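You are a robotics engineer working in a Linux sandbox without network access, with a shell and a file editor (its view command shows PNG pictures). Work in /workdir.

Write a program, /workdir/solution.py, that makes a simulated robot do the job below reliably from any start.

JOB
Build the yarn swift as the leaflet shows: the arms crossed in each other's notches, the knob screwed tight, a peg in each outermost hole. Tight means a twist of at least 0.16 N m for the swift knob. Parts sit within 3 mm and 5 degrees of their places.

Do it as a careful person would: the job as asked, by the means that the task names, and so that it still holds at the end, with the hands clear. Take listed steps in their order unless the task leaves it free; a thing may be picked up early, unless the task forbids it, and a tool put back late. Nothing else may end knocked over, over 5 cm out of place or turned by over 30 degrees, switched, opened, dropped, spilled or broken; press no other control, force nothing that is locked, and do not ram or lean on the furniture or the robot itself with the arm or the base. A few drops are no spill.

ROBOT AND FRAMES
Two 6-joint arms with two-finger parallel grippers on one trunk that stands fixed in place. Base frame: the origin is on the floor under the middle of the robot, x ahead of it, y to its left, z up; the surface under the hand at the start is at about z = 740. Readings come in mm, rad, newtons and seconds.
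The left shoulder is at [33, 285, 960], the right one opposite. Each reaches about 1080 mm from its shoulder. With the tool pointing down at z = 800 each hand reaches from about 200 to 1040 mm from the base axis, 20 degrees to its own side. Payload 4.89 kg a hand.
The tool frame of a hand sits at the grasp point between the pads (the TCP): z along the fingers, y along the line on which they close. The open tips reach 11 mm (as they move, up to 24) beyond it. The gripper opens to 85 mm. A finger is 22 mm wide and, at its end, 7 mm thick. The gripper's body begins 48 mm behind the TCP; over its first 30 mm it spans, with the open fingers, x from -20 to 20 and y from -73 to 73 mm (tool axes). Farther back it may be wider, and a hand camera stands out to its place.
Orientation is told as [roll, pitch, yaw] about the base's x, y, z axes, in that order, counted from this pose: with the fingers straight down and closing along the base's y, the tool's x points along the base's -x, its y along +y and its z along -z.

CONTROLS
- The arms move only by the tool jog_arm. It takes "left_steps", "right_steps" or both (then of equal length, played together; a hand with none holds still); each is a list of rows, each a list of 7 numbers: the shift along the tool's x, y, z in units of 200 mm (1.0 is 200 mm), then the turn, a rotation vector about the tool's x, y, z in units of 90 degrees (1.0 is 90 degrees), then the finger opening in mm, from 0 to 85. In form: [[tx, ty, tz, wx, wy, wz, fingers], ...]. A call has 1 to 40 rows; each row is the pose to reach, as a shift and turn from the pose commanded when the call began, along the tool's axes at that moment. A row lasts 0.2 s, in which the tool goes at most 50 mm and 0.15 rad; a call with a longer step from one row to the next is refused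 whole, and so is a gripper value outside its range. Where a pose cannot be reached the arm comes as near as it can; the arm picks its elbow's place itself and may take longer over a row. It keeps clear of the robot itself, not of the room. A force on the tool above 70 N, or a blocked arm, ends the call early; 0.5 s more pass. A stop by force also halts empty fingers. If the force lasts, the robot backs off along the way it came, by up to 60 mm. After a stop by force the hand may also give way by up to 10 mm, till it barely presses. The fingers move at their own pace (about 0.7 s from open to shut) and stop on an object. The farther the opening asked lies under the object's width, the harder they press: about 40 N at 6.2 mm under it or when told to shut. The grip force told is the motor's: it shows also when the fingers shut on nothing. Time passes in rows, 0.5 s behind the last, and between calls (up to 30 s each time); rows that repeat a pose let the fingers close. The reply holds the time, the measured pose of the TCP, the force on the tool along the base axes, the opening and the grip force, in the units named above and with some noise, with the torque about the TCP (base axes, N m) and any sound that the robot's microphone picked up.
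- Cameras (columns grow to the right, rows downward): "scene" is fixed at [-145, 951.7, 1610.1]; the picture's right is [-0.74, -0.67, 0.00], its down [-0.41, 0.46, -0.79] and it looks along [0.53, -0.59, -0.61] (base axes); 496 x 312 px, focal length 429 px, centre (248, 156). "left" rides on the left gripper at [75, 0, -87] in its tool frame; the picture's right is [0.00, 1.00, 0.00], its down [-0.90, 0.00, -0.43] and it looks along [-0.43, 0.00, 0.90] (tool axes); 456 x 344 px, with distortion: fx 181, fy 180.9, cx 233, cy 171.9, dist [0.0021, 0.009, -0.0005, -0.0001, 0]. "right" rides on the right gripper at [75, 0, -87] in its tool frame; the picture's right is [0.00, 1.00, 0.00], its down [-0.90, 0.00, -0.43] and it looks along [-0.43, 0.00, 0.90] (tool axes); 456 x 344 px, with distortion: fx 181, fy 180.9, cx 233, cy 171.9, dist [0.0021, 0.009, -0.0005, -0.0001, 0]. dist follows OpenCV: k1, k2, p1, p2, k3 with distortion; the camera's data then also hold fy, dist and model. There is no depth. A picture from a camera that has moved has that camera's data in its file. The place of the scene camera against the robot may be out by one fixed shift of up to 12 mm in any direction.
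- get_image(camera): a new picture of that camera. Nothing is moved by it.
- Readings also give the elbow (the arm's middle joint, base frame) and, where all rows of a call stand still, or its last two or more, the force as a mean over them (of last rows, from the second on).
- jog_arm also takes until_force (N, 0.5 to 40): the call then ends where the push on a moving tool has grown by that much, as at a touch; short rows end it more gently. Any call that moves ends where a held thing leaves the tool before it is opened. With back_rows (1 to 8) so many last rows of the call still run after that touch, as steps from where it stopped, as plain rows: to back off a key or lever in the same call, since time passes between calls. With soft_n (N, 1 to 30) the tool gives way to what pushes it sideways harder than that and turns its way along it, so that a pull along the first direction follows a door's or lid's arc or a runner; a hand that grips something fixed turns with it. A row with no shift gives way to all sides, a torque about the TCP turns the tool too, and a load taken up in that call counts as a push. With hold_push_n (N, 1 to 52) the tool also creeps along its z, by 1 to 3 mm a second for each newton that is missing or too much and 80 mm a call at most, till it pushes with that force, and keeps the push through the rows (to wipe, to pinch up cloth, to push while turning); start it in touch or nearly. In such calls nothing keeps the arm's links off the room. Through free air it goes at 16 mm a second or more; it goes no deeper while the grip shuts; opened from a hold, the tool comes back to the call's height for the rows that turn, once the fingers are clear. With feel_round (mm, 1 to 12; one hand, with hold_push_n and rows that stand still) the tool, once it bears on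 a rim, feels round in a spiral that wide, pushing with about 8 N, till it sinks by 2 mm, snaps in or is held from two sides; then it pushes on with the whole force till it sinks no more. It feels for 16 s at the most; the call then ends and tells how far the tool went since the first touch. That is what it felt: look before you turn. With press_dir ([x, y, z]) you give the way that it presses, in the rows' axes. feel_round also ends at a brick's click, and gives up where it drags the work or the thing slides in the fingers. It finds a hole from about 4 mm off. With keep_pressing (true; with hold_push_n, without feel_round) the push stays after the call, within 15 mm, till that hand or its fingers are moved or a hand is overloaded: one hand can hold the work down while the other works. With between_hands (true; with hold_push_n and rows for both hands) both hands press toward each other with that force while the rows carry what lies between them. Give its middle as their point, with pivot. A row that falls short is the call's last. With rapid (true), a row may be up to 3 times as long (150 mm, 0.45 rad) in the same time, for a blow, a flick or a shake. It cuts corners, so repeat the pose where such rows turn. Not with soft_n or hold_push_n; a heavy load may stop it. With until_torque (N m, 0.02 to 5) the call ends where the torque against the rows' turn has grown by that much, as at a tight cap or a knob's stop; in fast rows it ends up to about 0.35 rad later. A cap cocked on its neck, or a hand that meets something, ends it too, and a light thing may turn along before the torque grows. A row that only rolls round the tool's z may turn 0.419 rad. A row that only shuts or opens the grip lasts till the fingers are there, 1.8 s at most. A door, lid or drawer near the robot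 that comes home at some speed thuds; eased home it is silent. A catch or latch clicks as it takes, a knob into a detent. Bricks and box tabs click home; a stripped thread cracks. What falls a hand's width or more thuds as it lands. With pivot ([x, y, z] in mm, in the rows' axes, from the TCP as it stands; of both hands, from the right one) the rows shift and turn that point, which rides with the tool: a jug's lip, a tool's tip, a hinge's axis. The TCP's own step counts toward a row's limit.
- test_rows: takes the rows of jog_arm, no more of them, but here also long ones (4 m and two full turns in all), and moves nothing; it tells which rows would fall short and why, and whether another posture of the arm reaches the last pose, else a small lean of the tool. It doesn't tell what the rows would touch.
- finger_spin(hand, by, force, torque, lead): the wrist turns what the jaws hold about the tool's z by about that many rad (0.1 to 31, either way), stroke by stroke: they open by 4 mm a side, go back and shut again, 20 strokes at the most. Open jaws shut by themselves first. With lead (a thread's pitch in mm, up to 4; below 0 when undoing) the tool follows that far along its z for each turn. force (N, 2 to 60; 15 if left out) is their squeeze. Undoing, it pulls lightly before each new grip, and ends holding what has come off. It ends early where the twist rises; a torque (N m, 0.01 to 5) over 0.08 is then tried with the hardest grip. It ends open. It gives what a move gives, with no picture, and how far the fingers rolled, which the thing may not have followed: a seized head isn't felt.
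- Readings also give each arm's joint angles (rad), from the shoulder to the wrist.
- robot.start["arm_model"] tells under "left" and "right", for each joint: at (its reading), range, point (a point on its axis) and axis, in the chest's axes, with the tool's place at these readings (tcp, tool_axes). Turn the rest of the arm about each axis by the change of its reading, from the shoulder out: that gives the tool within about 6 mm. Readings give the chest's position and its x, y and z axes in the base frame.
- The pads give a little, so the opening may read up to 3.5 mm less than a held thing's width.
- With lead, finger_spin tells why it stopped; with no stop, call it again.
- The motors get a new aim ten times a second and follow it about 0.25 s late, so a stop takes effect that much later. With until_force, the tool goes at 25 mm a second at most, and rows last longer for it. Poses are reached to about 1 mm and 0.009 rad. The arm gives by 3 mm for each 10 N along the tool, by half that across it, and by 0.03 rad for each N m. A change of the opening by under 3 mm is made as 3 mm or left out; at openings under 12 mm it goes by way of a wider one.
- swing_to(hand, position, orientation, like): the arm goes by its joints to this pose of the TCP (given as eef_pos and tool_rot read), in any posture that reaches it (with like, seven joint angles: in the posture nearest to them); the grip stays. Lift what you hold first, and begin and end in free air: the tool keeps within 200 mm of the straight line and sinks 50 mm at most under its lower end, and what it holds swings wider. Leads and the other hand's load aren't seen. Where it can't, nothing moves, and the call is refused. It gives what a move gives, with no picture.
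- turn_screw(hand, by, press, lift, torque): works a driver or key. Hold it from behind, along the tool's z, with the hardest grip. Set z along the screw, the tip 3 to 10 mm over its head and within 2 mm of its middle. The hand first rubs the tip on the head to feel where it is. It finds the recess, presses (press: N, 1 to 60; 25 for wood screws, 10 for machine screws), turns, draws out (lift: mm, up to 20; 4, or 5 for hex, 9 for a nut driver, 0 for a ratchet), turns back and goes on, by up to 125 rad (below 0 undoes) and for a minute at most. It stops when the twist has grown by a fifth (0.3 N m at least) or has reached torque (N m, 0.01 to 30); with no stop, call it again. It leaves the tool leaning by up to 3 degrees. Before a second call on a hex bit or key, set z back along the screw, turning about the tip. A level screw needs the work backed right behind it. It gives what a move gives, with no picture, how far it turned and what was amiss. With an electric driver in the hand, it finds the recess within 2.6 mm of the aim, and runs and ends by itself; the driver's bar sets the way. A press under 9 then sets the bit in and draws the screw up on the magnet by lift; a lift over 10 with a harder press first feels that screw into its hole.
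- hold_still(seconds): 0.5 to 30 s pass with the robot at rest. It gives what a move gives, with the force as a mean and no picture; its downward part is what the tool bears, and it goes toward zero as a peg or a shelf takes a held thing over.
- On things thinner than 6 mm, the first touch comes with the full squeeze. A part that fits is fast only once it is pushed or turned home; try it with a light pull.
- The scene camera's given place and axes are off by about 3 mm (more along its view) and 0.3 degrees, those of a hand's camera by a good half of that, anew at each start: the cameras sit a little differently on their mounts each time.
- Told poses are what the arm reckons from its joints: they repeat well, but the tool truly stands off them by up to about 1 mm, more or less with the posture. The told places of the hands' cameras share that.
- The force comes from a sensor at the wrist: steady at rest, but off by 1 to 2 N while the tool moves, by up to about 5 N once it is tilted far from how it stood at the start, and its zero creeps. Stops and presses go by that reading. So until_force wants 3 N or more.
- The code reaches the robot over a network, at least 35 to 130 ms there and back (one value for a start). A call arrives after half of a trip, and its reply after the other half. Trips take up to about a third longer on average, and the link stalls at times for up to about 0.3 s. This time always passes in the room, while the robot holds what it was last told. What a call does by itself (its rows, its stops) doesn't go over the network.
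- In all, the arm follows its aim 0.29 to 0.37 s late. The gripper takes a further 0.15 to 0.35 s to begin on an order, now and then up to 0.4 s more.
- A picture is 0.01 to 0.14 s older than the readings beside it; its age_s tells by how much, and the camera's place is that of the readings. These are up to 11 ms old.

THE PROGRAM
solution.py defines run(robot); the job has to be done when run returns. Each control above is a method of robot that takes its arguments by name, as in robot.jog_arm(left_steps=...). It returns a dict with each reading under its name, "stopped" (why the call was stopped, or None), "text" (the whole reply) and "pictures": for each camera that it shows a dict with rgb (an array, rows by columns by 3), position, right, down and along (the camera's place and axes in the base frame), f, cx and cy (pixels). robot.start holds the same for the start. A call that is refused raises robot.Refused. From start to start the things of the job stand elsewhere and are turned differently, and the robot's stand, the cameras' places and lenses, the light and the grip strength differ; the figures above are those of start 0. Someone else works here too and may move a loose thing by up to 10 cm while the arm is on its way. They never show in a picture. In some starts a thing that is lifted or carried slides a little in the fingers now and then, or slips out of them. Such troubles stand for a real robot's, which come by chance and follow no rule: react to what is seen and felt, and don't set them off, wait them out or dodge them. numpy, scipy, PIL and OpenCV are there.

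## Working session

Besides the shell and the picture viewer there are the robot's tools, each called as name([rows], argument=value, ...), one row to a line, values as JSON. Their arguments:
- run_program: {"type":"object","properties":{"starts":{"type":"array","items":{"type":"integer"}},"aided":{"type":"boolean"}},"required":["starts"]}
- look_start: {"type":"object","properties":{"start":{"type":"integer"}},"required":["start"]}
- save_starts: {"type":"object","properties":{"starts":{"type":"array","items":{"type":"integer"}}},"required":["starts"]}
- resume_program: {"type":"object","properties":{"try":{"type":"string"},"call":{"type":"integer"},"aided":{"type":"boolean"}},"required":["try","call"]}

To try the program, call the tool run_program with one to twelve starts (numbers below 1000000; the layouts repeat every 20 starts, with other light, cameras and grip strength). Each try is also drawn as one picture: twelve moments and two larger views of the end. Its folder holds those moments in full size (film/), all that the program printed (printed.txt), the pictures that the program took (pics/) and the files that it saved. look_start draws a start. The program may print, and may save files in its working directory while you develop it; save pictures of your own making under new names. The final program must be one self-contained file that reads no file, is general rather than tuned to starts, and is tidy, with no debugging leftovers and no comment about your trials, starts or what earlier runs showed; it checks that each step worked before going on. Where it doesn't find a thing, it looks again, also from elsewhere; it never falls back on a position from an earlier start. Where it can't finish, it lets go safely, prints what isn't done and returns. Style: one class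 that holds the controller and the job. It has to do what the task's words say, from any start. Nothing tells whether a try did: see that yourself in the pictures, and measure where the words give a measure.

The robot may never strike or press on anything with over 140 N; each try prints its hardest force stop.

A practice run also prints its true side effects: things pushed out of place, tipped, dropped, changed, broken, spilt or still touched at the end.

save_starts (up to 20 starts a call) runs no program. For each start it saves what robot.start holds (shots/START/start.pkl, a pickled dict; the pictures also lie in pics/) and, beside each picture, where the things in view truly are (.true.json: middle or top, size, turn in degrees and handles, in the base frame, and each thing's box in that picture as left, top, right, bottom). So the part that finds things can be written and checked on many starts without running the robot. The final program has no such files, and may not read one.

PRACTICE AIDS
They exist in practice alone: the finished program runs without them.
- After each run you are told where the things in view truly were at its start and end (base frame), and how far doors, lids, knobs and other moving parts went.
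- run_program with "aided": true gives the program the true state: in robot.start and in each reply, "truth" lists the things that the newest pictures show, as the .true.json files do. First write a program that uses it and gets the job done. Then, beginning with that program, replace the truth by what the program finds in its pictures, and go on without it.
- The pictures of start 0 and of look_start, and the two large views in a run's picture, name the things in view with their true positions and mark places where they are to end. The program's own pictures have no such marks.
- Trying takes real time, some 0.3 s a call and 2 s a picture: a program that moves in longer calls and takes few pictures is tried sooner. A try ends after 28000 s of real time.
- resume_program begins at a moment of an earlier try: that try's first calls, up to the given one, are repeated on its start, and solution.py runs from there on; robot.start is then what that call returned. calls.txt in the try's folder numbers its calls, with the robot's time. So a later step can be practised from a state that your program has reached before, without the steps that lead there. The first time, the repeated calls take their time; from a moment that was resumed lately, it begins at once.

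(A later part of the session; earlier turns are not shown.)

run_program(starts=[4], aided=true)

```text
start 4: the program ran to its end; ended at 99 s after 71 calls; force stops 0; side effects: none; picture: runs/004_start4/film.png
truly, at the start (base frame, mm): swift foot middle [645.0, 231.0, 786.0], turned 169.0 degrees; bearing bush middle [750.0, 13.0, 746.0], turned -160.0 degrees; swift arm middle [448.0, 131.0, 749.0], turned 87.0 degrees; swift arm middle [668.0, 381.0, 749.0], turned -7.0 degrees; brass washer middle [507.0, -173.0, 758.0], turned -94.0 degrees; yarn peg middle [764.0, -132.0, 799.0], turned -90.0 degrees; yarn peg middle [763.0, -177.0, 799.0], turned -90.0 degrees; yarn peg middle [763.0, -222.0, 799.0], turned -90.0 degrees; yarn peg middle [763.0, -267.0, 799.0], turned -90.0 degrees; swift knob middle [636.0, -148.0, 754.0], turned 127.0 degrees; fittings board middle [507.0, -173.0, 748.0], turned -94.0 degrees; yarn peg block middle [763.0, -200.0, 751.0], turned -90.0 degrees; leaflet middle [935.0, 38.0, 873.0], turned -86.0 degrees
truly, at the end (base frame, mm): swift foot middle [600.0, 61.0, 786.0], turned 170.0 degrees; bearing bush middle [750.0, 13.0, 746.0], turned -160.0 degrees; swift arm middle [448.0, 131.0, 749.0], turned 87.0 degrees; swift arm middle [668.0, 381.0, 749.0], turned -7.0 degrees; brass washer middle [507.0, -173.0, 758.0], turned -94.0 degrees; yarn peg middle [764.0, -132.0, 799.0], turned -90.0 degrees; yarn peg middle [763.0, -177.0, 799.0], turned -90.0 degrees; yarn peg middle [763.0, -222.0, 799.0], turned -90.0 degrees; yarn peg middle [763.0, -267.0, 799.0], turned -90.0 degrees; swift knob middle [636.0, -148.0, 754.0], turned 127.0 degrees; fittings board middle [507.0, -173.0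, 748.0], turned -94.0 degrees; leaflet middle [935.0, 38.0, 873.0], turned -86.0 degrees; yarn peg block middle [763.0, -200.0, 751.0], turned -90.0 degrees
-0.005, 0.003, 0.002] F [1.1, 0.0, -14.8] T [-0.02, 0.15, 0.02] op 27.5 21.3 None t 93.6
move left [600.  60. 785.] -> [600.4  60.4 790.4] [0.004, 0.002, 0.002] F [-0.3, -0.6, -14.7] T [0.05, -0.04, 0.01] op 27.5 20.8 stopped in row 9 (left hand): the force on the tool changed by as much as was asked; the commanded pose now lies on the row's line, as far along as the tool got t 96.3
move left [600.4  60.4 790.4] -> [600.5  60.4 790.5] [0.004, 0.002, 0.002] F [1.3, -0.4, 0.1] T [0.07, 0.19, 0.01] op 60.5 0.0 None t 97.9
move left [600.  60. 900.] -> [599.3  59.6 900.2] [0.002, -0.004, 0.002] F [0.8, -0.2, 0.0] T [0.02, 0.12, 0.0] op 60.5 0.1 None t 99.2
[{'name': 'swift foot', 'centre': [600.0, 61.0, 786.0], 'size': [144.0, 144.0, 93.0], 'yaw': 170.0, 'tilt': 0, 'foot_top_z': [740.0, 833.0]}, {'name': 'bearing bush', 'centre': [750.0, 13.0, 746.0], 'size': [36.0, 36.0, 12.0], 'yaw': -160.0, 'tilt': 0, 'foot_top_z': [740.0, 752.0]}, {'name': 'swift arm', 'centre': [448.0, 131.0, 749.0], 'size': [360.0, 30.0, 18.0], 'yaw': 87.0, 'tilt': 0, 'foot_top_z': [740.0, 758.0]}, {'name': 'swift arm', 'centre': [668.0, 381.0, 749.0], 'size': [360.0, 30.0, 18.0], 'yaw': -7.0, 'tilt': 180, 'foot_top_z': [740.0, 758.0]}, {'name': 'brass washer', 'centre': [507.0, -173.0, 758.0], 'size': [32.0, 32.0, 5.0], 'yaw': -94.0, 'tilt': 0, 'foot_top_z': [756.0, 761.0]}, {'name': 'yarn peg', 'centre': [764.0, -132.0, 799.0], 'size': [17.0, 17.0, 104.0], 'yaw': -90.0, 'tilt': 0, 'foot_top_z': [747.0, 851.0]}, {'name': 'yarn peg', 'centre': [763.0, -177.0, 799.0], 'size': [17.0, 17.0, 104.0], 'yaw': -90.0, 'tilt': 0, 'foot_top_z': [747.0, 851.0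]}, {'name': 'yarn peg', 'centre': [763.0, -222.0, 799.0], 'size': [17.0, 17.0, 104.0], 'yaw': -90.0, 'tilt': 0, 'foot_top_z': [747.0, 851.0]}, {'name': 'yarn peg', 'centre': [763.0, -267.0, 799.0], 'size': [17.0, 17.0, 104.0], 'yaw': -90.0, 'tilt': 0, 'foot_top_z': [747.0, 851.0]}, {'name': 'swift knob', 'centre': [636.0, -148.0, 754.0], 'size': [34.0, 34.0, 28.0], 'yaw': 127.0, 'tilt': 0, 'foot_top_z': [740.0, 768.0]}, {'name': 'fittings board', 'centre': [507.0, -173.0, 748.0], 'size': [210.0, 70.0, 16.0], 'yaw': -94.0, 'tilt': 0, 'foot_top_z': [740.0, 756.0]}, {'name': 'leaflet', 'centre': [935.0, 38.0, 873.0], 'size': [420.0, 193.0, 265.0], 'yaw': -86.0, 'tilt': 0, 'foot_top_z': [740.0, 1005.0]}, {'name': 'yarn peg block', 'centre': [763.0, -200.0, 751.0], 'size': [180.0, 60.0, 23.0], 'yaw': -90.0, 'tilt': 0, 'foot_top_z': [740.0, 763.0]}]
```

```bash
cd /workdir; cat $(ls -d runs/* | tail -1)/printed.txt | cut -c1-400
```

```text
cmd [560. 200. 900.] err [-0.3 -0.1 -0.4] [ 0.002 -0.002 -0.002] 1.9
t: 1.9
left_eef_pos: [559.7, 199.9, 899.6]
left_tool_rot: [0.002, -0.002, -0.002]
left_ft_force: [0.6, -0.3, 0.2]
left_torque: [0.03, 0.1, 0.0]
left_opening: 85.1
left_finger_force: 0.0
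left_joint angles: [0.168, 0.264, 0.0, 1.93, 2.196, 1.573, 0.166]
left_elbow: [168.0, 395.0, 1369.9]
right_eef_pos: [523.5, -200.7, 1033.1]
right_tool_rot: [0.0, 0.0, 0.0]
right_ft_force: [-0.1, 0.0, 0.0]
right_torque: [-0.01, -0.01, 0.0]
right_opening: 85.1
right_finger_force: 0.0
right_joint angles: [0.178, 0.044, 0.0, 1.81, 1.855, 1.571, 0.178]
right_elbow: [76.8, -410.0, 1385.1]
left joints allow a turn about the tool's z of: [3.142, -2.793]
chest position: [-0.0, -0.1, 960.1]
chest axes: [[1.0, 0.0, 0.0], [0.0, 1.0, 0.0], [0.0, 0.0, 1.0]]
dict_keys(['stopped', 'text', 't', 'left_eef_pos', 'left_tool_rot', 'left_ft_force', 'left_torque', 'left_opening', 'left_finger_force', 'left_joint angles', 'left_elbow', 'right_eef_pos', 'right_tool_rot', 'right_ft_force', 'right_torque', 'right_opening', 'right_finger_force', 'right_joint angles', 'right_elbow', "left joints allow a turn about the tool's z of", 'chest position', 'chest axes', '
cmd [560. 200. 900.] err [-0.2  0.2 -0.2] [-0.    -0.002 -0.002] 2.9
cmd [560. 200. 900.] err [-0.2  0.2 -0.3] [-0.    -0.002 -0.002] 3.8
cmd [560. 200. 900.] err [-0.2  0.2 -0.3] [-0.    -0.002 -0.002] 4.8
[559.8 200.2 899.7]
cmd [560.3 200.  900. ] err [-0.5  0.2 -0.3] [-0.    -0.002 -0.002] 7.3
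cmd [560.6 200.  900. ] err [-0.8  0.2 -0.3] [-0.    -0.002 -0.002] 8.3
cmd [560.9 200.  900. ] err [-0.2 -0.3 -0.2] [-0.    -0.002 -0.002] 9.3
cmd [561.2 200.  900. ] err [-0.5 -0.3 -0.2] [-0.    -0.002 -0.002] 10.2
cmd [561.5 200.  900. ] err [-0.8 -0.3 -0.2] [-0.    -0.002 -0.002] 11.2
cmd [561.5 201.  900. ] err [-0.4 -0.4  0. ] [-0.    -0.002 -0.002] 12.1
cmd [561.5 202.  900. ] err [-0.2 -0.2  0.1] [-0.    -0.002 -0.002] 13.1
cmd [561.5 203.  900. ] err [ 0.1 -0.1 -0.2] [-0.    -0.002 -0.002] 14.0
cmd [561.5 204.  900. ] err [-0.5  0.2  0. ] [-0.    -0.002 -0.002] 15.0
cmd [561.5 205.  900. ] err [-0.4  0.2 -0.1] [-0.    -0.002 -0.002] 15.9
cmd [561.5 205.  895. ] err [-0.5 -0.2 -0.2] [ 0.     0.    -0.002] 16.9
cmd [561.5 205.  890. ] err [-0.3 -0.2 -0.5] [ 0.     0.    -0.002] 17.8
cmd [561.5 205.  885. ] err [-0.5 -0.1 -0.5] [ 0.     0.    -0.002] 18.8
cmd [561.5 205.  880. ] err [-0.2 -0.1  0.1] [-0.    -0.002 -0.002] 19.7
cmd [561.5 205.  875. ] err [-0.3 -0.3 -0.2] [ 0.     0.    -0.002] 20.7
cmd [561.5 205.  895. ] err [-0.4 -0.3 -0.2] [-0.    -0.002 -0.002] 22.0
cmd [561.5 205.  915. ] err [-0.5 -0.1 -0.3] [-0.    -0.002 -0.002] 23.3
cmd [561.5 205.  935. ] err [-0.8  0.   0.2] [-0.    -0.002 -0.002] 24.7
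cmd [560. 100. 900.] err [ 0.2 -0.4 -0.1] [ 0.002 -0.    -0.002] 26.0
cmd [560. 200. 900.] err [-0.5 -0.1  0.3] [-0.003 -0.002 -0.002] 27.4
cmd [560. 100. 900.] err [-0.1 -0.3  0.1] [ 0.     0.    -0.002] 28.9
cmd [560. 200. 900.] err [-0.8  0.   0.1] [-0.004 -0.002 -0.002] 30.2
cmd [560. 100. 900.] err [-0.5 -0.1  0.1] [ 0.002 -0.    -0.002] 31.6
cmd [560. 200. 900.] err [-0.4  0.6 -0.1] [-0.004 -0.002 -0.001] 32.9
cmd [560. 100. 900.] err [ 0.1  0.3 -0.2] [-0.    -0.001 -0.002] 34.7
cmd [560. 200. 900.] err [ 0.1  0.2 -0.5] [-0.002 -0.001 -0.002] 36.4
cmd [560. 100. 900.] err [-0.3  0.1  0.3] [-0.    -0.001 -0.002] 38.3
cmd [560. 200. 900.] err [ 0.  -0.1  0. ] [-0.002 -0.001 -0.002] 40.0
cmd [560. 100. 900.] err [-0.2 -0.3 -0.1] [-0.    -0.001 -0.002] 41.8
cmd [560. 200. 900.] err [-0.5  0.1 -0.1] [-0.002 -0.001 -0.002] 43.5
move left [560.  30. 800.] -> [560.5  29.7 799.5] [0.002, 0.0, -0.002] F [0.0, -0.6, 0.0] T [0.07, 0.01, 0.0] op 85.1 0.1 None t 45.3
move left [560.  30. 772.] -> [559.7  30.2 772. ] [0.0, 0.002, 0.005] F [0.4, -0.4, 0.8] T [0.04, 0.06, -0.01] op 85.1 0.0 None t 47.1
move left [560.  30. 745.] -> [559.9  29.6 751.5] [0.0, 0.0, 0.005] F [0.0, -0.1, 0.8] T [0.01, -0.01, 0.02] op 85.1 0.1 stopped in row 13 (left hand): the force on the tool changed by as much as was asked; the commanded pose now lies on the row's line, as far along as the tool got t 50.3
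t: 50.3
left_eef_pos: [559.9, 29.6, 751.5]
left_tool_rot: [0.0, 0.0, 0.005]
left_ft_force: [0.0, -0.1, 0.8]
left_torque: [0.01, -0.01, 0.02]
left_opening: 85.1
left_finger_force: 0.1
left_joint angles: [0.45, 0.675, 0.0, 1.761, 2.435, 1.571, 0.456]
left_elbow: [295.8, 298.0, 1292.1]
right_eef_pos: [523.6, -200.4, 1033.1]
right_tool_rot: [0.0, 0.0, 0.0]
right_ft_force: [0.3, -0.4, 0.4]
right_torque: [0.06, 0.04, 0.0]
right_opening: 85.1
right_finger_force: 0.1
right_joint angles: [0.178, 0.044, 0.0, 1.81, 1.855, 1.571, 0.18]
right_elbow: [76.8, -410.0, 1385.1]
left joints allow a turn about the tool's z of: [3.491, -2.618]
chest position: [-0.0, -0.1, 960.1]
chest axes: [[1.0, 0.0, 0.0], [0.0, 1.0, 0.0], [0.0, 0.0, 1.0]]
stopped in row 13 (left hand): the force on the tool changed by as much as was asked; the commanded pose now lies on the row's line, as far along as the tool got
move left [560.  30. 772.] -> [559.9  31.  772.1] [0.0, 0.0, -0.003] F [0.2, -0.2, 0.2] T [0.01, 0.05, 0.0] op 85.1 0.1 None t 51.2
move left [560.  30. 772.] -> [560.6  29.5 772.2] [0.0, 0.001, -0.003] F [0.6, 0.4, 0.6] T [-0.06, 0.1, 0.0] op 60.5 0.0 None t 53.0
move left [560.  30. 745.] -> [560.1  29.6 759.6] [0.0, 0.001, -0.003] F [0.5, 0.2, 1.3] T [-0.01, 0.04, 0.01] op 60.5 0.0 stopped in row 8 (left hand): the force on the tool changed by as much as was asked; the commanded pose now lies on the row's line, as far along as the tool got t 55.3

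move left [560.  30. 772.] -> [560.1  30.  771.7] [0.0, 0.0, 0.005] F [0.2, -0.2, 0.2] T [0.03, 0.04, -0.02] op 60.5 0.1 None t 56.3
move left [560.  30. 772.] -> [560.1  30.6 772.3] [-0.001, 0.0, -0.005] F [0.4, 0.5, 0.8] T [-0.08, 0.07, -0.02] op 45.1 0.1 None t 58.0
move left [560.  30. 745.] -> [560.2  30.4 762.5] [0.0, 0.0, -0.005] F [0.3, -0.6, 1.8] T [0.1, 0.04, 0.01] op 45.1 0.5 stopped in row 7 (left hand): the force on the tool changed by as much as was asked; the commanded pose now lies on the row's line, as far along as the tool got t 60.1

move left [560.  30. 772.] -> [559.9  29.4 771.7] [0.0, 0.0, 0.004] F [0.8, 0.0, 0.0] T [0.0, 0.12, -0.02] op 45.1 0.0 None t 61.0
move left [560.  30. 772.] -> [560.2  30.4 771.7] [0.0, 0.0, 0.004] F [0.5, -0.1, -0.1] T [0.02, 0.09, -0.01] op 34.6 0.0 None t 62.8
move left [560.  30. 745.] -> [560.3  30.1 763.7] [0.0, 0.0, 0.004] F [0.4, 0.3, 1.2] T [-0.02, 0.07, 0.0] op 34.6 0.0 stopped in row 7 (left hand): the force on the tool changed by as much as was asked; the commanded pose now lies on the row's line, as far along as the tool got t 64.7

move left [560.  30. 772.] -> [559.1  30.5 772. ] [0.0, 0.0, -0.005] F [0.4, 0.3, 0.0] T [-0.05, 0.07, -0.01] op 34.6 0.0 None t 65.7
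move left [560.  30. 772.] -> [560.1  29.2 772.1] [0.0, 0.0, -0.005] F [0.1, 0.1, 0.4] T [-0.01, 0.03, 0.0] op 28.5 0.0 None t 67.6
move left [560.  30. 745.] -> [560.7  30.  764.4] [0.0, 0.0, 0.003] F [0.6, -0.1, 1.4] T [0.01, 0.09, 0.01] op 28.5 0.1 stopped in row 7 (left hand): the force on the tool changed by as much as was asked; the commanded pose now lies on the row's line, as far along as the tool got t 69.5

move left [560.  30. 772.] -> [560.4  30.  771.8] [0.0, 0.0, 0.003] F [0.8, 0.0, -0.2] T [0.0, 0.12, 0.0] op 28.5 0.0 None t 70.5
move left [560.  30. 772.] -> [560.3  29.9 772.1] [0.0, 0.0, -0.005] F [0.7, 0.2, 0.0] T [-0.03, 0.11, 0.0] op 13.1 0.0 None t 72.2
move left [560.  30. 745.] -> [559.6  29.5 765. ] [0.0, 0.0, -0.005] F [-0.2, 0.2, 1.1] T [-0.02, 0.0, 0.02] op 13.1 0.0 stopped in row 6 (left hand): the force on the tool changed by as much as was asked; the commanded pose now lies on the row's line, as far along as the tool got t 74.1

move left [560.  30. 772.] -> [559.7  30.6 771.6] [0.0, 0.0, 0.003] F [0.6, -0.2, 0.8] T [0.02, 0.1, -0.01] op 13.4 0.0 None t 75.0
move left [560.  30. 772.] -> [560.1  29.5 772.4] [0.0, 0.0, 0.003] F [0.6, 0.1, 0.2] T [-0.03, 0.1, 0.0] op 0.0 15.1 None t 76.8
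move left [560.  30. 745.] -> [560.2  29.2 764.8] [0.0, 0.0, 0.003] F [1.2, -0.9, 1.3] T [0.14, 0.15, 0.03] op 0.0 15.4 stopped in row 6 (left hand): the force on the tool changed by as much as was asked; the commanded pose now lies on the row's line, as far along as the tool got t 78.6

move left [560.  30. 772.] -> [559.4  30.6 771.7] [0.0, 0.0, -0.005] F [0.5, -0.9, -0.3] T [0.13, 0.07, -0.01] op 0.0 15.2 None t 79.6
move left [560.  30. 900.] -> [560.5  30.2 900. ] [-0.002, 0.002, 0.003] F [0.8, 0.2, 0.3] T [-0.01, 0.13, -0.01] op 60.5 0.0 None t 81.2
move left [645. 231. 900.] -> [645.  231.  900.8] [0.0, 0.0, 0.002] F [-0.1, -0.5, -0.8] T [0.09, -0.01, -0.01] op 60.5 0.0 None t 83.1
move left [645. 231. 790.] -> [645.3 230.5 790.2] [0.002, -0.004, -0.007] F [0.7, -0.3, 0.9] T [0.06, 0.12, 0.01] op 60.5 0.0 None t 84.5
move left [645.3 230.5 790.2] -> [645.3 230.4 790.3] [0.002, -0.005, -0.007] F [0.9, -0.6, 0.5] T [-0.15, 0.08, -0.07] op 27.5 20.9 None t 86.1
[1.1, -0.8, 0.7]
move left [645. 231. 810.] -> [645.2 231.7 809.5] [0.002, 0.0, 0.0] F [0.5, 0.0, -15.4] T [0.01, 0.07, 0.0] op 27.5 20.7 None t 89.4
[0.0, -0.1, -15.5]
move left [600.  60. 810.] -> [600.3  59.  810.1] [-0.005, 0.003, 0.002] F [1.1, 0.0, -14.8] T [-0.02, 0.15, 0.02] op 27.5 21.3 None t 93.6
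move left [600.  60. 785.] -> [600.4  60.4 790.4] [0.004, 0.002, 0.002] F [-0.3, -0.6, -14.7] T [0.05, -0.04, 0.01] op 27.5 20.8 stopped in row 9 (left hand): the force on the tool changed by as much as was asked; the commanded pose now lies on the row's line, as far along as the tool got t 96.3
move left [600.4  60.4 790.4] -> [600.5  60.4 790.5] [0.004, 0.002, 0.002] F [1.3, -0.4, 0.1] T [0.07, 0.19, 0.01] op 60.5 0.0 None t 97.9
move left [600.  60. 900.] -> [599.3  59.6 900.2] [0.002, -0.004, 0.002] F [0.8, -0.2, 0.0] T [0.02, 0.12, 0.0] op 60.5 0.1 None t 99.2
[{'name': 'swift foot', 'centre': [600.0, 61.0, 786.0], 'size': [144.0, 144.0, 93.0], 'yaw': 170.0, 'tilt': 0, 'foot_top_z': [740.0, 833.0]}, {'name': 'bearing bush', 'centre': [750.0, 13.0, 746.0], 'size': [36.0, 36.0, 12.0], 'yaw': -160.0, 'tilt': 0, 'foot_top_z': [740.0, 752.0]}, {'name': 'swift arm', 'centre': [448.0, 131.0, 749.0], 'size': [360.0, 30.0, 18.0], 'yaw': 87.0, 'tilt': 0, 'foot_to
```

```bash
cd /workdir; cat > dev/base1.py <<'E'
import numpy as np, cv2, pickle
from scipy.spatial.transform import Rotation as Rot
R0=np.diag([-1.,1.,-1.])
def rot(roll=0,pitch=0,yaw=0): return Rot.from_euler('xyz',[roll,pitch,yaw]).as_matrix()@R0
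def yw(deg): return rot(0,0,np.radians(deg))
class B:
    def __init__(s,robot):
        s.r=robot; s.st=robot.start; s.n=0
        s.grip={h:(0 if s.st[h+'_finger_force']>3 else min(85,s.st[h+'_opening'])) for h in('left','right')}
        s.cmd={h:s.pose(h) for h in s.grip}
    def pose(s,h): return np.array(s.st[h+'_eef_pos'],float), rot(*s.st[h+'_tool_rot'])
    def rep(s,h,tag=''):
        extra=[l for l in s.st['text'].split('\n') if not l.startswith(('left_','right_','t:','chest','left joints','right joints'))]
        print(tag,h,'->',s.st[h+'_eef_pos'],s.st[h+'_tool_rot'],'F',s.st[h+'_ft_force'],'T',s.st[h+'_torque'],'op',s.st[h+'_opening'],s.st[h+'_finger_force'],'t',s.st['t'],extra)
    def move(s,h,p=None,R=None,g=None,step=45,astep=0.14,hold=0,**kw):
        p0,Ra=s.cmd[h]
        p=p0 if p is None else np.array(p,float); R=Ra if R is None else R
        if g is not None: s.grip[h]=g
        d=Ra.T@(p-p0); w=Rot.from_matrix(Ra.T@R).as_rotvec()
        n=int(max(1,np.ceil(np.linalg.norm(d)/step),np.ceil(np.linalg.norm(w)/astep)))
        rows=[[*(d*k/n/200),*(w*k/n/(np.pi/2)),s.grip[h]] for k in range(1,n+1)]
        rows+= [rows[-1]]*hold
        s.st=s.r.jog_arm(**{h+'_steps':[[float(x) for x in r] for r in rows]},**kw)
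        s.cmd[h]=(p,R)
        q,Q=s.pose(h)
        if 'soft_n' in kw or 'hold_push_n' in kw: s.cmd[h]=(q,Q)
        elif s.st['stopped']:
            f=np.clip((q-p0)@(p-p0)/max(1e-6,(p-p0)@(p-p0)),0,1); s.cmd[h]=(p0+f*(p-p0),Ra@Rot.from_rotvec(w*f).as_matrix())
        s.rep(h,f'move {np.round(p,1)} {kw}')
        return s.st
    def dz(s,h,d,**kw): return s.move(h,s.cmd[h][0]+[0,0,d],**kw)
    def toz(s,h,z,**kw): return s.move(h,[*s.cmd[h][0][:2],z],**kw)
    def pic(s,h,tag='',show=()):
        r=s.r.get_image(camera=h); s.n+=1
        pickle.dump(dict(pic=r['pictures'][h],st={k:v for k,v in s.st.items() if k!='pictures'},truth=r.get('truth')),open(f'p{s.n:02d}_{tag}.pkl','wb'))
        for t in r.get('truth') or []:
            if any(k in t['name'] for k in show): print('   T',t)
        return r
E
cat > dev/e3.py <<'E'
def run(robot):
    b=B(robot); F=np.array([600,60.7])
    b.move('left',[550,400,950],rot(),g=60)
    h='right'
    b.move(h,[750,13,900],rot(),g=55)
    b.move(h,[750,13,800]); b.pic(h,'bush')
    b.move(h,[750,13,765.5]);b.move(h,g=0)
    b.toz(h,875); b.pic(h,'bushheld',['bush'])
    b.move(h,[*F,875]); b.pic(h,'bushover')
    b.move(h,[*F,862]); b.pic(h,'bushover')
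    b.toz(h,800,step=3,until_force=4); b.pic(h,'bushon',['bush'])
    b.move(h,g=55); b.toz(h,900); b.pic(h,'bushdone',['bush','foot'])
    b.move(h,[500,-300,950])
    h='left'
    b.move(h,[448,131,880],yw(87))
    b.move(h,[448,131,800]); b.pic(h,'arm1')
    b.move(h,[448,131,766.5]);b.move(h,g=0)
    b.toz(h,875); b.pic(h,'arm1held',['arm'])
    b.move(h,[*F,875],yw(45)); b.pic(h,'arm1over')
    b.move(h,[*F,862]); b.pic(h,'arm1over')
    b.toz(h,800,step=3,until_force=4); b.pic(h,'arm1on',['arm'])
    b.move(h,g=55); b.toz(h,900); b.pic(h,'arm1done',['arm','foot'])
    t=np.radians(-7); u=np.array([np.cos(t),np.sin(t)])*35
    A=np.array([668,381])+u
    b.move(h,[*A,880],yw(-7))
    b.move(h,[*A,800]); b.pic(h,'arm2')
    b.move(h,[*A,767.5]);b.move(h,g=0)
    b.toz(h,875); b.pic(h,'arm2held',['arm'])
    t=np.radians(-45); u=np.array([np.cos(t),np.sin(t)])*35
    b.move(h,[*(F+u),875],yw(-45)); b.pic(h,'arm2over')
    b.toz(h,863); b.pic(h,'arm2over')
    b.toz(h,800,step=3,until_force=4); b.pic(h,'arm2on',['arm'])
    b.move(h,g=55); b.toz(h,900); b.pic(h,'arm2done',['arm','foot'])
    b.move('left',[550,400,950],rot(),g=60)
E
cat dev/base1.py dev/e3.py > solution.py
```

```text
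(no output)
```

resume_program(try="runs/004_start4", call=70, aided=true)

```text
start 4: the program ran to its end; ended at 161 s after 51 calls; force stops 0; side effects: none; picture: runs/005_start4/film.png
truly, at the start (base frame, mm): swift foot middle [645.0, 231.0, 786.0], turned 169.0 degrees; bearing bush middle [750.0, 13.0, 746.0], turned -160.0 degrees; swift arm middle [448.0, 131.0, 749.0], turned 87.0 degrees; swift arm middle [668.0, 381.0, 749.0], turned -7.0 degrees; brass washer middle [507.0, -173.0, 758.0], turned -94.0 degrees; yarn peg middle [764.0, -132.0, 799.0], turned -90.0 degrees; yarn peg middle [763.0, -177.0, 799.0], turned -90.0 degrees; yarn peg middle [763.0, -222.0, 799.0], turned -90.0 degrees; yarn peg middle [763.0, -267.0, 799.0], turned -90.0 degrees; swift knob middle [636.0, -148.0, 754.0], turned 127.0 degrees; fittings board middle [507.0, -173.0, 748.0], turned -94.0 degrees; yarn peg block middle [763.0, -200.0, 751.0], turned -90.0 degrees; leaflet middle [935.0, 38.0, 873.0], turned -86.0 degrees
truly, at the end (base frame, mm): swift foot middle [600.0, 61.0, 786.0], turned 170.0 degrees; bearing bush middle [600.0, 61.0, 791.0], turned -158.0 degrees; swift arm middle [601.0, 61.0, 806.0], turned 45.0 degrees; swift arm middle [600.0, 61.0, 806.0], turned -45.0 degrees; brass washer middle [507.0, -173.0, 758.0], turned -94.0 degrees; yarn peg middle [764.0, -132.0, 799.0], turned -90.0 degrees; yarn peg middle [763.0, -177.0, 799.0], turned -90.0 degrees; yarn peg middle [763.0, -222.0, 799.0], turned -90.0 degrees; yarn peg middle [763.0, -267.0, 799.0], turned -90.0 degrees; swift knob middle [636.0, -148.0, 754.0], turned 127.0 degrees; fittings board middle [507.0, -173.0, 748.0], turned -94.0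 degrees; yarn peg block middle [763.0, -200.0, 751.0], turned -90.0 degrees
 0.0 t 144.0 []
move [702.7 376.7 767.5] {} left -> [703.3, 376.7, 766.4] [-0.005, 0.004, -0.12] F [0.3, -0.7, 0.1] T [0.09, 0.06, 0.01] op 54.7 0.0 t 145.1 []
move [702.7 376.7 767.5] {} left -> [703.1, 376.7, 766.3] [-0.005, 0.002, -0.12] F [0.5, -0.7, 0.1] T [0.09, 0.01, 0.01] op 30.1 21.2 t 146.6 []
move [702.7 376.7 875. ] {} left -> [703.3, 376.8, 873.9] [-0.005, 0.002, -0.12] F [0.7, 0.2, -1.4] T [-0.05, 0.06, 0.0] op 30.1 20.7 t 148.0 []
   T {'name': 'swift arm', 'centre': [601.0, 61.0, 806.0], 'size': [360.0, 30.0, 18.0], 'yaw': 45.0, 'tilt': 0, 'foot_top_z': [797.0, 815.0]}
   T {'name': 'swift arm', 'centre': [668.0, 381.0, 857.0], 'size': [360.0, 30.0, 18.0], 'yaw': -7.0, 'tilt': 180, 'foot_top_z': [848.0, 866.0]}
move [624.7  36.  875. ] {} left -> [625.8, 36.2, 875.1] [-0.002, 0.002, -0.784] F [0.2, 0.2, -0.8] T [-0.06, 0.02, -0.01] op 30.1 20.9 t 150.6 []
move [624.7  36.  863. ] {} left -> [625.9, 36.1, 862.6] [-0.002, 0.002, -0.784] F [0.3, -0.1, -0.3] T [-0.01, 0.02, 0.02] op 30.1 21.1 t 151.6 []
move [624.7  36.  800. ] {'until_force': 4} left -> [625.1, 36.0, 823.1] [-0.002, 0.002, -0.784] F [1.0, -0.4, 0.7] T [0.0, 0.15, 0.01] op 30.1 20.6 t 155.4 ["stopped in row 15 (left hand): the force on the tool changed by as much as was asked; the commanded pose now lies on the row's line, as far along as the tool got"]
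   T {'name': 'swift arm', 'centre': [601.0, 61.0, 806.0], 'size': [360.0, 30.0, 18.0], 'yaw': 45.0, 'tilt': 0, 'foot_top_z': [797.0, 815.0]}
   T {'name': 'swift arm', 'centre': [600.0, 61.0, 806.0], 'size': [360.0, 30.0, 18.0], 'yaw': -45.0, 'tilt': 180, 'foot_top_z': [797.0, 815.0]}
move [624.7  36.  823.1] {} left -> [625.1, 36.0, 823.1] [-0.002, 0.002, -0.784] F [1.1, -0.4, 0.0] T [0.04, 0.16, 0.01] op 55.7 0.1 t 156.9 []
move [624.7  36.  900. ] {} left -> [625.7, 36.6, 899.7] [-0.002, 0.002, -0.784] F [-0.1, -0.1, 0.1] T [0.01, 0.01, 0.01] op 55.7 0.1 t 158.1 []
   T {'name': 'swift foot', 'centre': [600.0, 61.0, 786.0], 'size': [144.0, 144.0, 93.0], 'yaw': 170.0, 'tilt': 0, 'foot_top_z': [740.0, 833.0]}
   T {'name': 'swift arm', 'centre': [601.0, 61.0, 806.0], 'size': [360.0, 30.0, 18.0], 'yaw': 45.0, 'tilt': 0, 'foot_top_z': [797.0, 815.0]}
   T {'name': 'swift arm', 'centre': [600.0, 61.0, 806.0], 'size': [360.0, 30.0, 18.0], 'yaw': -45.0, 'tilt': 180, 'foot_top_z': [797.0, 815.0]}
move [550. 400. 950.] {} left -> [550.6, 400.4, 949.1] [-0.009, 0.003, 0.0] F [0.5, 0.2, 0.4] T [-0.04, 0.06, 0.0] op 60.5 0.0 t 160.9 []
```

```bash
cd /workdir; cat $(ls -d runs/* | tail -1)/printed.txt | cut -c1-300
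```

```text
move [550. 400. 950.] {} left -> [550.6, 400.7, 949.1] [-0.007, 0.002, 0.0] F [1.3, -0.9, 0.6] T [0.14, 0.19, 0.0] op 60.5 0.1 t 101.6 []
move [750.  13. 900.] {} right -> [749.5, 13.2, 900.3] [-0.002, 0.002, 0.0] F [0.4, -0.2, -0.1] T [0.04, 0.04, 0.01] op 55.0 0.1 t 103.9 []
move [750.  13. 800.] {} right -> [750.7, 12.6, 799.9] [0.0, 0.0, 0.0] F [0.5, -0.1, 0.6] T [0.04, 0.08, -0.03] op 55.0 0.0 t 105.3 []
move [750.   13.  765.5] {} right -> [750.1, 12.7, 765.0] [0.0, 0.0, 0.0] F [0.5, -0.3, 0.2] T [0.07, 0.07, 0.01] op 55.0 0.1 t 106.5 []
move [750.   13.  765.5] {} right -> [750.1, 12.5, 765.1] [0.0, 0.0, 0.0] F [0.4, -0.3, 0.3] T [0.06, 0.05, 0.0] op 33.6 20.5 t 108.1 []
move [750.  13. 875.] {} right -> [750.2, 12.6, 874.4] [0.0, 0.0, 0.0] F [0.5, -0.1, -0.4] T [0.03, 0.06, -0.01] op 33.6 20.7 t 109.4 []
   T {'name': 'bearing bush', 'centre': [749.0, 12.0, 856.0], 'size': [36.0, 36.0, 12.0], 'yaw': -158.0, 'tilt': 0, 'foot_top_z': [850.0, 862.0]}
move [600.   60.7 875. ] {} right -> [600.3, 60.3, 874.3] [0.0, 0.0, 0.0] F [0.6, -0.2, -0.1] T [0.05, 0.09, -0.01] op 33.6 20.8 t 111.1 []
move [600.   60.7 862. ] {} right -> [600.2, 60.2, 861.5] [0.0, 0.0, 0.0] F [0.1, -0.2, 0.0] T [0.05, 0.02, 0.0] op 33.6 21.2 t 112.2 []
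move [600.   60.7 800. ] {'until_force': 4} right -> [600.3, 60.8, 810.0] [0.0, 0.0, 0.0] F [0.5, -0.2, 0.7] T [0.05, 0.06, 0.0] op 33.6 20.9 t 116.9 ["stopped in row 20 (right hand): the force on the tool changed by as much as was asked; the commanded pose now lies on the row's line, as far along a
   T {'name': 'bearing bush', 'centre': [600.0, 60.0, 791.0], 'size': [36.0, 36.0, 12.0], 'yaw': -158.0, 'tilt': 0, 'foot_top_z': [785.0, 797.0]}
move [600.   60.7 810. ] {} right -> [600.3, 60.8, 810.0] [0.0, 0.0, 0.0] F [0.1, -0.4, 0.1] T [0.07, 0.03, -0.01] op 55.7 0.1 t 118.3 []
move [600.   60.7 900. ] {} right -> [600.0, 60.3, 899.6] [0.0, -0.002, 0.0] F [0.2, -0.2, -0.6] T [0.02, 0.04, -0.01] op 55.7 0.1 t 119.5 []
   T {'name': 'swift foot', 'centre': [600.0, 61.0, 786.0], 'size': [144.0, 144.0, 93.0], 'yaw': 170.0, 'tilt': 0, 'foot_top_z': [740.0, 833.0]}
   T {'name': 'bearing bush', 'centre': [600.0, 61.0, 791.0], 'size': [36.0, 36.0, 12.0], 'yaw': -158.0, 'tilt': 0, 'foot_top_z': [785.0, 797.0]}
move [ 500. -300.  950.] {} right -> [499.3, -300.2, 949.6] [0.003, -0.002, 0.0] F [0.5, -0.1, -0.2] T [0.04, 0.07, 0.02] op 55.7 0.0 t 122.4 []
move [448. 131. 880.] {} left -> [448.7, 131.4, 879.8] [0.004, 0.0, 1.522] F [0.6, -0.3, 0.3] T [0.04, 0.12, 0.0] op 60.5 0.1 t 125.5 []
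move [448. 131. 800.] {} left -> [448.8, 131.0, 799.8] [0.006, 0.0, 1.522] F [1.0, -0.5, 1.0] T [0.07, 0.16, 0.0] op 60.5 0.0 t 126.8 []
move [448.  131.  766.5] {} left -> [448.9, 130.8, 766.4] [0.006, 0.0, 1.522] F [0.8, -0.1, 0.8] T [0.02, 0.12, 0.01] op 60.5 0.0 t 127.9 []
move [448.  131.  766.5] {} left -> [448.8, 130.8, 766.3] [0.004, 0.0, 1.522] F [0.8, 0.1, 0.5] T [0.03, 0.12, 0.0] op 30.1 20.9 t 129.4 []
move [448. 131. 875.] {} left -> [448.3, 130.9, 875.0] [0.006, 0.0, 1.522] F [0.4, -0.4, -1.4] T [0.06, 0.07, -0.01] op 30.1 20.5 t 130.8 []
   T {'name': 'swift arm', 'centre': [449.0, 131.0, 858.0], 'size': [360.0, 30.0, 18.0], 'yaw': 87.0, 'tilt': 0, 'foot_top_z': [849.0, 867.0]}
   T {'name': 'swift arm', 'centre': [668.0, 381.0, 749.0], 'size': [360.0, 30.0, 18.0], 'yaw': -7.0, 'tilt': 180, 'foot_top_z': [740.0, 758.0]}
move [600.   60.7 875. ] {} left -> [600.4, 60.9, 874.3] [0.003, 0.002, 0.789] F [0.2, -0.3, -0.5] T [0.03, 0.03, 0.0] op 30.1 20.9 t 132.8 []
move [600.   60.7 862. ] {} left -> [600.1, 60.9, 860.9] [0.003, 0.002, 0.789] F [0.8, 0.0, -0.7] T [-0.02, 0.11, 0.02] op 30.1 20.7 t 133.9 []
move [600.   60.7 800. ] {'until_force': 4} left -> [600.6, 60.5, 823.7] [0.003, 0.002, 0.789] F [0.3, -0.4, 0.7] T [0.08, 0.06, 0.01] op 30.1 20.7 t 137.6 ["stopped in row 15 (left hand): the force on the tool changed by as much as was asked; the commanded pose now lies on the row's line, as far al
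   T {'name': 'swift arm', 'centre': [601.0, 61.0, 806.0], 'size': [360.0, 30.0, 18.0], 'yaw': 45.0, 'tilt': 0, 'foot_top_z': [797.0, 815.0]}
   T {'name': 'swift arm', 'centre': [668.0, 381.0, 749.0], 'size': [360.0, 30.0, 18.0], 'yaw': -7.0, 'tilt': 180, 'foot_top_z': [740.0, 758.0]}
move [600.   60.7 823.7] {} left -> [600.7, 60.5, 823.8] [0.003, 0.002, 0.789] F [0.3, -0.5, 0.5] T [0.08, 0.05, 0.01] op 54.7 0.1 t 139.1 []
move [600.   60.7 900. ] {} left -> [601.1, 61.5, 900.3] [0.002, 0.002, 0.789] F [0.5, 0.2, 0.0] T [-0.02, 0.09, -0.01] op 54.7 0.1 t 140.3 []
   T {'name': 'swift foot', 'centre': [600.0, 61.0, 786.0], 'size': [144.0, 144.0, 93.0], 'yaw': 170.0, 'tilt': 0, 'foot_top_z': [740.0, 833.0]}
   T {'name': 'swift arm', 'centre': [601.0, 61.0, 806.0], 'size': [360.0, 30.0, 18.0], 'yaw': 45.0, 'tilt': 0, 'foot_top_z': [797.0, 815.0]}
   T {'name': 'swift arm', 'centre': [668.0, 381.0, 749.0], 'size': [360.0, 30.0, 18.0], 'yaw': -7.0, 'tilt': 180, 'foot_top_z': [740.0, 758.0]}
move [702.7 376.7 880. ] {} left -> [703.2, 377.2, 878.9] [-0.003, 0.002, -0.122] F [0.6, -0.4, 0.3] T [0.02, 0.08, 0.0] op 54.7 0.1 t 142.8 []
move [702.7 376.7 800. ] {} left -> [703.1, 376.4, 799.5] [-0.005, 0.002, -0.12] F [0.1, 0.7, 0.5] T [-0.09, 0.03, 0.01] op 54.7 0.0 t 144.0 []
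move [702.7 376.7 767.5] {} left -> [703.3, 376.7, 766.4] [-0.005, 0.004, -0.12] F [0.3, -0.7, 0.1] T [0.09, 0.06, 0.01] op 54.7 0.0 t 145.1 []
move [702.7 376.7 767.5] {} left -> [703.1, 376.7, 766.3] [-0.005, 0.002, -0.12] F [0.5, -0.7, 0.1] T [0.09, 0.01, 0.01] op 30.1 21.2 t 146.6 []
move [702.7 376.7 875. ] {} left -> [703.3, 376.8, 873.9] [-0.005, 0.002, -0.12] F [0.7, 0.2, -1.4] T [-0.05, 0.06, 0.0] op 30.1 20.7 t 148.0 []
   T {'name': 'swift arm', 'centre': [601.0, 61.0, 806.0], 'size': [360.0, 30.0, 18.0], 'yaw': 45.0, 'tilt': 0, 'foot_top_z': [797.0, 815.0]}
   T {'name': 'swift arm', 'centre': [668.0, 381.0, 857.0], 'size': [360.0, 30.0, 18.0], 'yaw': -7.0, 'tilt': 180, 'foot_top_z': [848.0, 866.0]}
move [624.7  36.  875. ] {} left -> [625.8, 36.2, 875.1] [-0.002, 0.002, -0.784] F [0.2, 0.2, -0.8] T [-0.06, 0.02, -0.01] op 30.1 20.9 t 150.6 []
move [624.7  36.  863. ] {} left -> [625.9, 36.1, 862.6] [-0.002, 0.002, -0.784] F [0.3, -0.1, -0.3] T [-0.01, 0.02, 0.02] op 30.1 21.1 t 151.6 []
move [624.7  36.  800. ] {'until_force': 4} left -> [625.1, 36.0, 823.1] [-0.002, 0.002, -0.784] F [1.0, -0.4, 0.7] T [0.0, 0.15, 0.01] op 30.1 20.6 t 155.4 ["stopped in row 15 (left hand): the force on the tool changed by as much as was asked; the commanded pose now lies on the row's line, as far a
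   T {'name': 'swift arm', 'centre': [601.0, 61.0, 806.0], 'size': [360.0, 30.0, 18.0], 'yaw': 45.0, 'tilt': 0, 'foot_top_z': [797.0, 815.0]}
   T {'name': 'swift arm', 'centre': [600.0, 61.0, 806.0], 'size': [360.0, 30.0, 18.0], 'yaw': -45.0, 'tilt': 180, 'foot_top_z': [797.0, 815.0]}
move [624.7  36.  823.1] {} left -> [625.1, 36.0, 823.1] [-0.002, 0.002, -0.784] F [1.1, -0.4, 0.0] T [0.04, 0.16, 0.01] op 55.7 0.1 t 156.9 []
move [624.7  36.  900. ] {} left -> [625.7, 36.6, 899.7] [-0.002, 0.002, -0.784] F [-0.1, -0.1, 0.1] T [0.01, 0.01, 0.01] op 55.7 0.1 t 158.1 []
   T {'name': 'swift foot', 'centre': [600.0, 61.0, 786.0], 'size': [144.0, 144.0, 93.0], 'yaw': 170.0, 'tilt': 0, 'foot_top_z': [740.0, 833.0]}
   T {'name': 'swift arm', 'centre': [601.0, 61.0, 806.0], 'size': [360.0, 30.0, 18.0], 'yaw': 45.0, 'tilt': 0, 'foot_top_z': [797.0, 815.0]}
   T {'name': 'swift arm', 'centre': [600.0, 61.0, 806.0], 'size': [360.0, 30.0, 18.0], 'yaw': -45.0, 'tilt': 180, 'foot_top_z': [797.0, 815.0]}
move [550. 400. 950.] {} left -> [550.6, 400.4, 949.1] [-0.009, 0.003, 0.0] F [0.5, 0.2, 0.4] T [-0.04, 0.06, 0.0] op 60.5 0.0 t 160.9 []
```

```bash
cd /workdir; tail -2 runs/005_start4/calls.txt; cat > dev/e4.py <<'E'
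def run(robot):
    b=B(robot); F=np.array([600,60.7])
    h='right'
    b.move(h,[507,-173,900],rot(),g=50)
    b.move(h,[507,-173,810]); b.pic(h,'washer')
    b.move(h,[507,-173,779]);b.move(h,g=0)
    b.toz(h,875); b.pic(h,'washerheld',['washer'])
    b.move(h,[*F,875]); b.pic(h,'washerover')
    b.toz(h,830,step=3,until_force=4); b.pic(h,'washeron',['washer'])
    b.move(h,g=50); b.toz(h,900); b.pic(h,'washerdone',['washer','foot'])
    b.move(h,[636,-148,900]); b.toz(h,810); b.pic(h,'knob')
    b.toz(h,775); b.move(h,g=0)
    b.toz(h,885); b.pic(h,'knobheld',['knob'])
    b.move(h,[*F,885]); b.pic(h,'knobover')
    b.toz(h,850,step=3,until_force=4); b.pic(h,'knobon',['knob'])
    for i in range(4):
        b.st=robot.finger_spin(hand=h,by=12.5,force=15,torque=0.2,lead=1.0); b.rep(h,'spin'); print(b.st.keys())
        b.pic(h,'knobspin',['knob','foot','arm'])
        b.cmd[h]=b.pose(h)
    b.grip[h]=55
    b.toz(h,920); b.pic(h,'knobdone',['knob','foot','arm'])
E
cat dev/base1.py dev/e4.py > solution.py
```

```text
120 158.2 s get_image
121 160.9 s jog_arm
```

resume_program(try="runs/005_start4", call=121, aided=true)

```text
start 4: the program ran to its end; ended at 376 s after 35 calls; force stops 0; side effects: none; picture: runs/006_start4/film.png
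truly, at the start (base frame, mm): swift foot middle [645.0, 231.0, 786.0], turned 169.0 degrees; bearing bush middle [750.0, 13.0, 746.0], turned -160.0 degrees; swift arm middle [448.0, 131.0, 749.0], turned 87.0 degrees; swift arm middle [668.0, 381.0, 749.0], turned -7.0 degrees; brass washer middle [507.0, -173.0, 758.0], turned -94.0 degrees; yarn peg middle [764.0, -132.0, 799.0], turned -90.0 degrees; yarn peg middle [763.0, -177.0, 799.0], turned -90.0 degrees; yarn peg middle [763.0, -222.0, 799.0], turned -90.0 degrees; yarn peg middle [763.0, -267.0, 799.0], turned -90.0 degrees; swift knob middle [636.0, -148.0, 754.0], turned 127.0 degrees; fittings board middle [507.0, -173.0, 748.0], turned -94.0 degrees; yarn peg block middle [763.0, -200.0, 751.0], turned -90.0 degrees; leaflet middle [935.0, 38.0, 873.0], turned -86.0 degrees
truly, at the end (base frame, mm): swift foot middle [600.0, 61.0, 786.0], turned 170.0 degrees; bearing bush middle [600.0, 60.0, 791.0], turned -158.0 degrees; swift arm middle [601.0, 61.0, 806.0], turned 45.0 degrees; swift arm middle [600.0, 61.0, 806.0], turned -45.0 degrees; brass washer middle [601.0, 61.0, 817.0], turned -95.0 degrees; yarn peg middle [764.0, -132.0, 799.0], turned -90.0 degrees; swift knob middle [600.0, 61.0, 835.0], turned 137.0 degrees; fittings board middle [507.0, -173.0, 748.0], turned -94.0 degrees; leaflet middle [935.0, 38.0, 873.0], turned -86.0 degrees; yarn peg block middle [763.0, -200.0, 751.0], turned -90.0 degrees
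e': [600.0, 61.0, 786.0], 'size': [144.0, 144.0, 93.0], 'yaw': 170.0, 'tilt': 0, 'foot_top_z': [740.0, 833.0]}
   T {'name': 'swift arm', 'centre': [601.0, 61.0, 806.0], 'size': [360.0, 30.0, 18.0], 'yaw': 45.0, 'tilt': 0, 'foot_top_z': [797.0, 815.0]}
   T {'name': 'swift arm', 'centre': [600.0, 61.0, 806.0], 'size': [360.0, 30.0, 18.0], 'yaw': -45.0, 'tilt': 180, 'foot_top_z': [797.0, 815.0]}
   T {'name': 'swift knob', 'centre': [600.0, 61.0, 835.0], 'size': [34.0, 34.0, 28.0], 'yaw': 142.0, 'tilt': 0, 'foot_top_z': [821.0, 849.0]}
spin right -> [599.8, 61.3, 857.5] [-0.012, -0.017, 1.185] F [0.4, 0.0, -0.3] T [0.01, 0.06, -0.01] op 50.6 0.1 t 373.7 ['fingers rolled: 0.017', 'strokes: 2', 'stopped: the twist at the wrist rose to the torque asked for']
dict_keys(['stopped', 'text', 't', 'left_eef_pos', 'left_tool_rot', 'left_ft_force', 'left_mean force', 'left_torque', 'left_opening', 'left_finger_force', 'left_joint angles', 'left_elbow', 'right_eef_pos', 'right_tool_rot', 'right_ft_force', 'right_mean force', 'right_torque', 'right_opening', 'right_finger_force', 'right_joint angles', 'right_elbow', 'chest position', 'chest axes', 'fingers rolled', 'strokes', 'truth', 'pictures'])
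   T {'name': 'swift foot', 'centre': [600.0, 61.0, 786.0], 'size': [144.0, 144.0, 93.0], 'yaw': 170.0, 'tilt': 0, 'foot_top_z': [740.0, 833.0]}
   T {'name': 'swift arm', 'centre': [601.0, 61.0, 806.0], 'size': [360.0, 30.0, 18.0], 'yaw': 45.0, 'tilt': 0, 'foot_top_z': [797.0, 815.0]}
   T {'name': 'swift arm', 'centre': [600.0, 61.0, 806.0], 'size': [360.0, 30.0, 18.0], 'yaw': -45.0, 'tilt': 180, 'foot_top_z': [797.0, 815.0]}
   T {'name': 'swift knob', 'centre': [600.0, 61.0, 835.0], 'size': [34.0, 34.0, 28.0], 'yaw': 137.0, 'tilt': 0, 'foot_top_z': [821.0, 849.0]}
move [599.8  61.3 920. ] {} right -> [600.1, 61.2, 920.3] [-0.012, -0.017, 1.185] F [0.0, 0.4, -0.5] T [-0.03, -0.03, 0.0] op 55.0 0.1 t 375.6 []
   T {'name': 'swift foot', 'centre': [600.0, 61.0, 786.0], 'size': [144.0, 144.0, 93.0], 'yaw': 170.0, 'tilt': 0, 'foot_top_z': [740.0, 833.0]}
   T {'name': 'swift arm', 'centre': [601.0, 61.0, 806.0], 'size': [360.0, 30.0, 18.0], 'yaw': 45.0, 'tilt': 0, 'foot_top_z': [797.0, 815.0]}
   T {'name': 'swift arm', 'centre': [600.0, 61.0, 806.0], 'size': [360.0, 30.0, 18.0], 'yaw': -45.0, 'tilt': 180, 'foot_top_z': [797.0, 815.0]}
   T {'name': 'swift knob', 'centre': [600.0, 61.0, 835.0], 'size': [34.0, 34.0, 28.0], 'yaw': 137.0, 'tilt': 0, 'foot_top_z': [821.0, 849.0]}
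```

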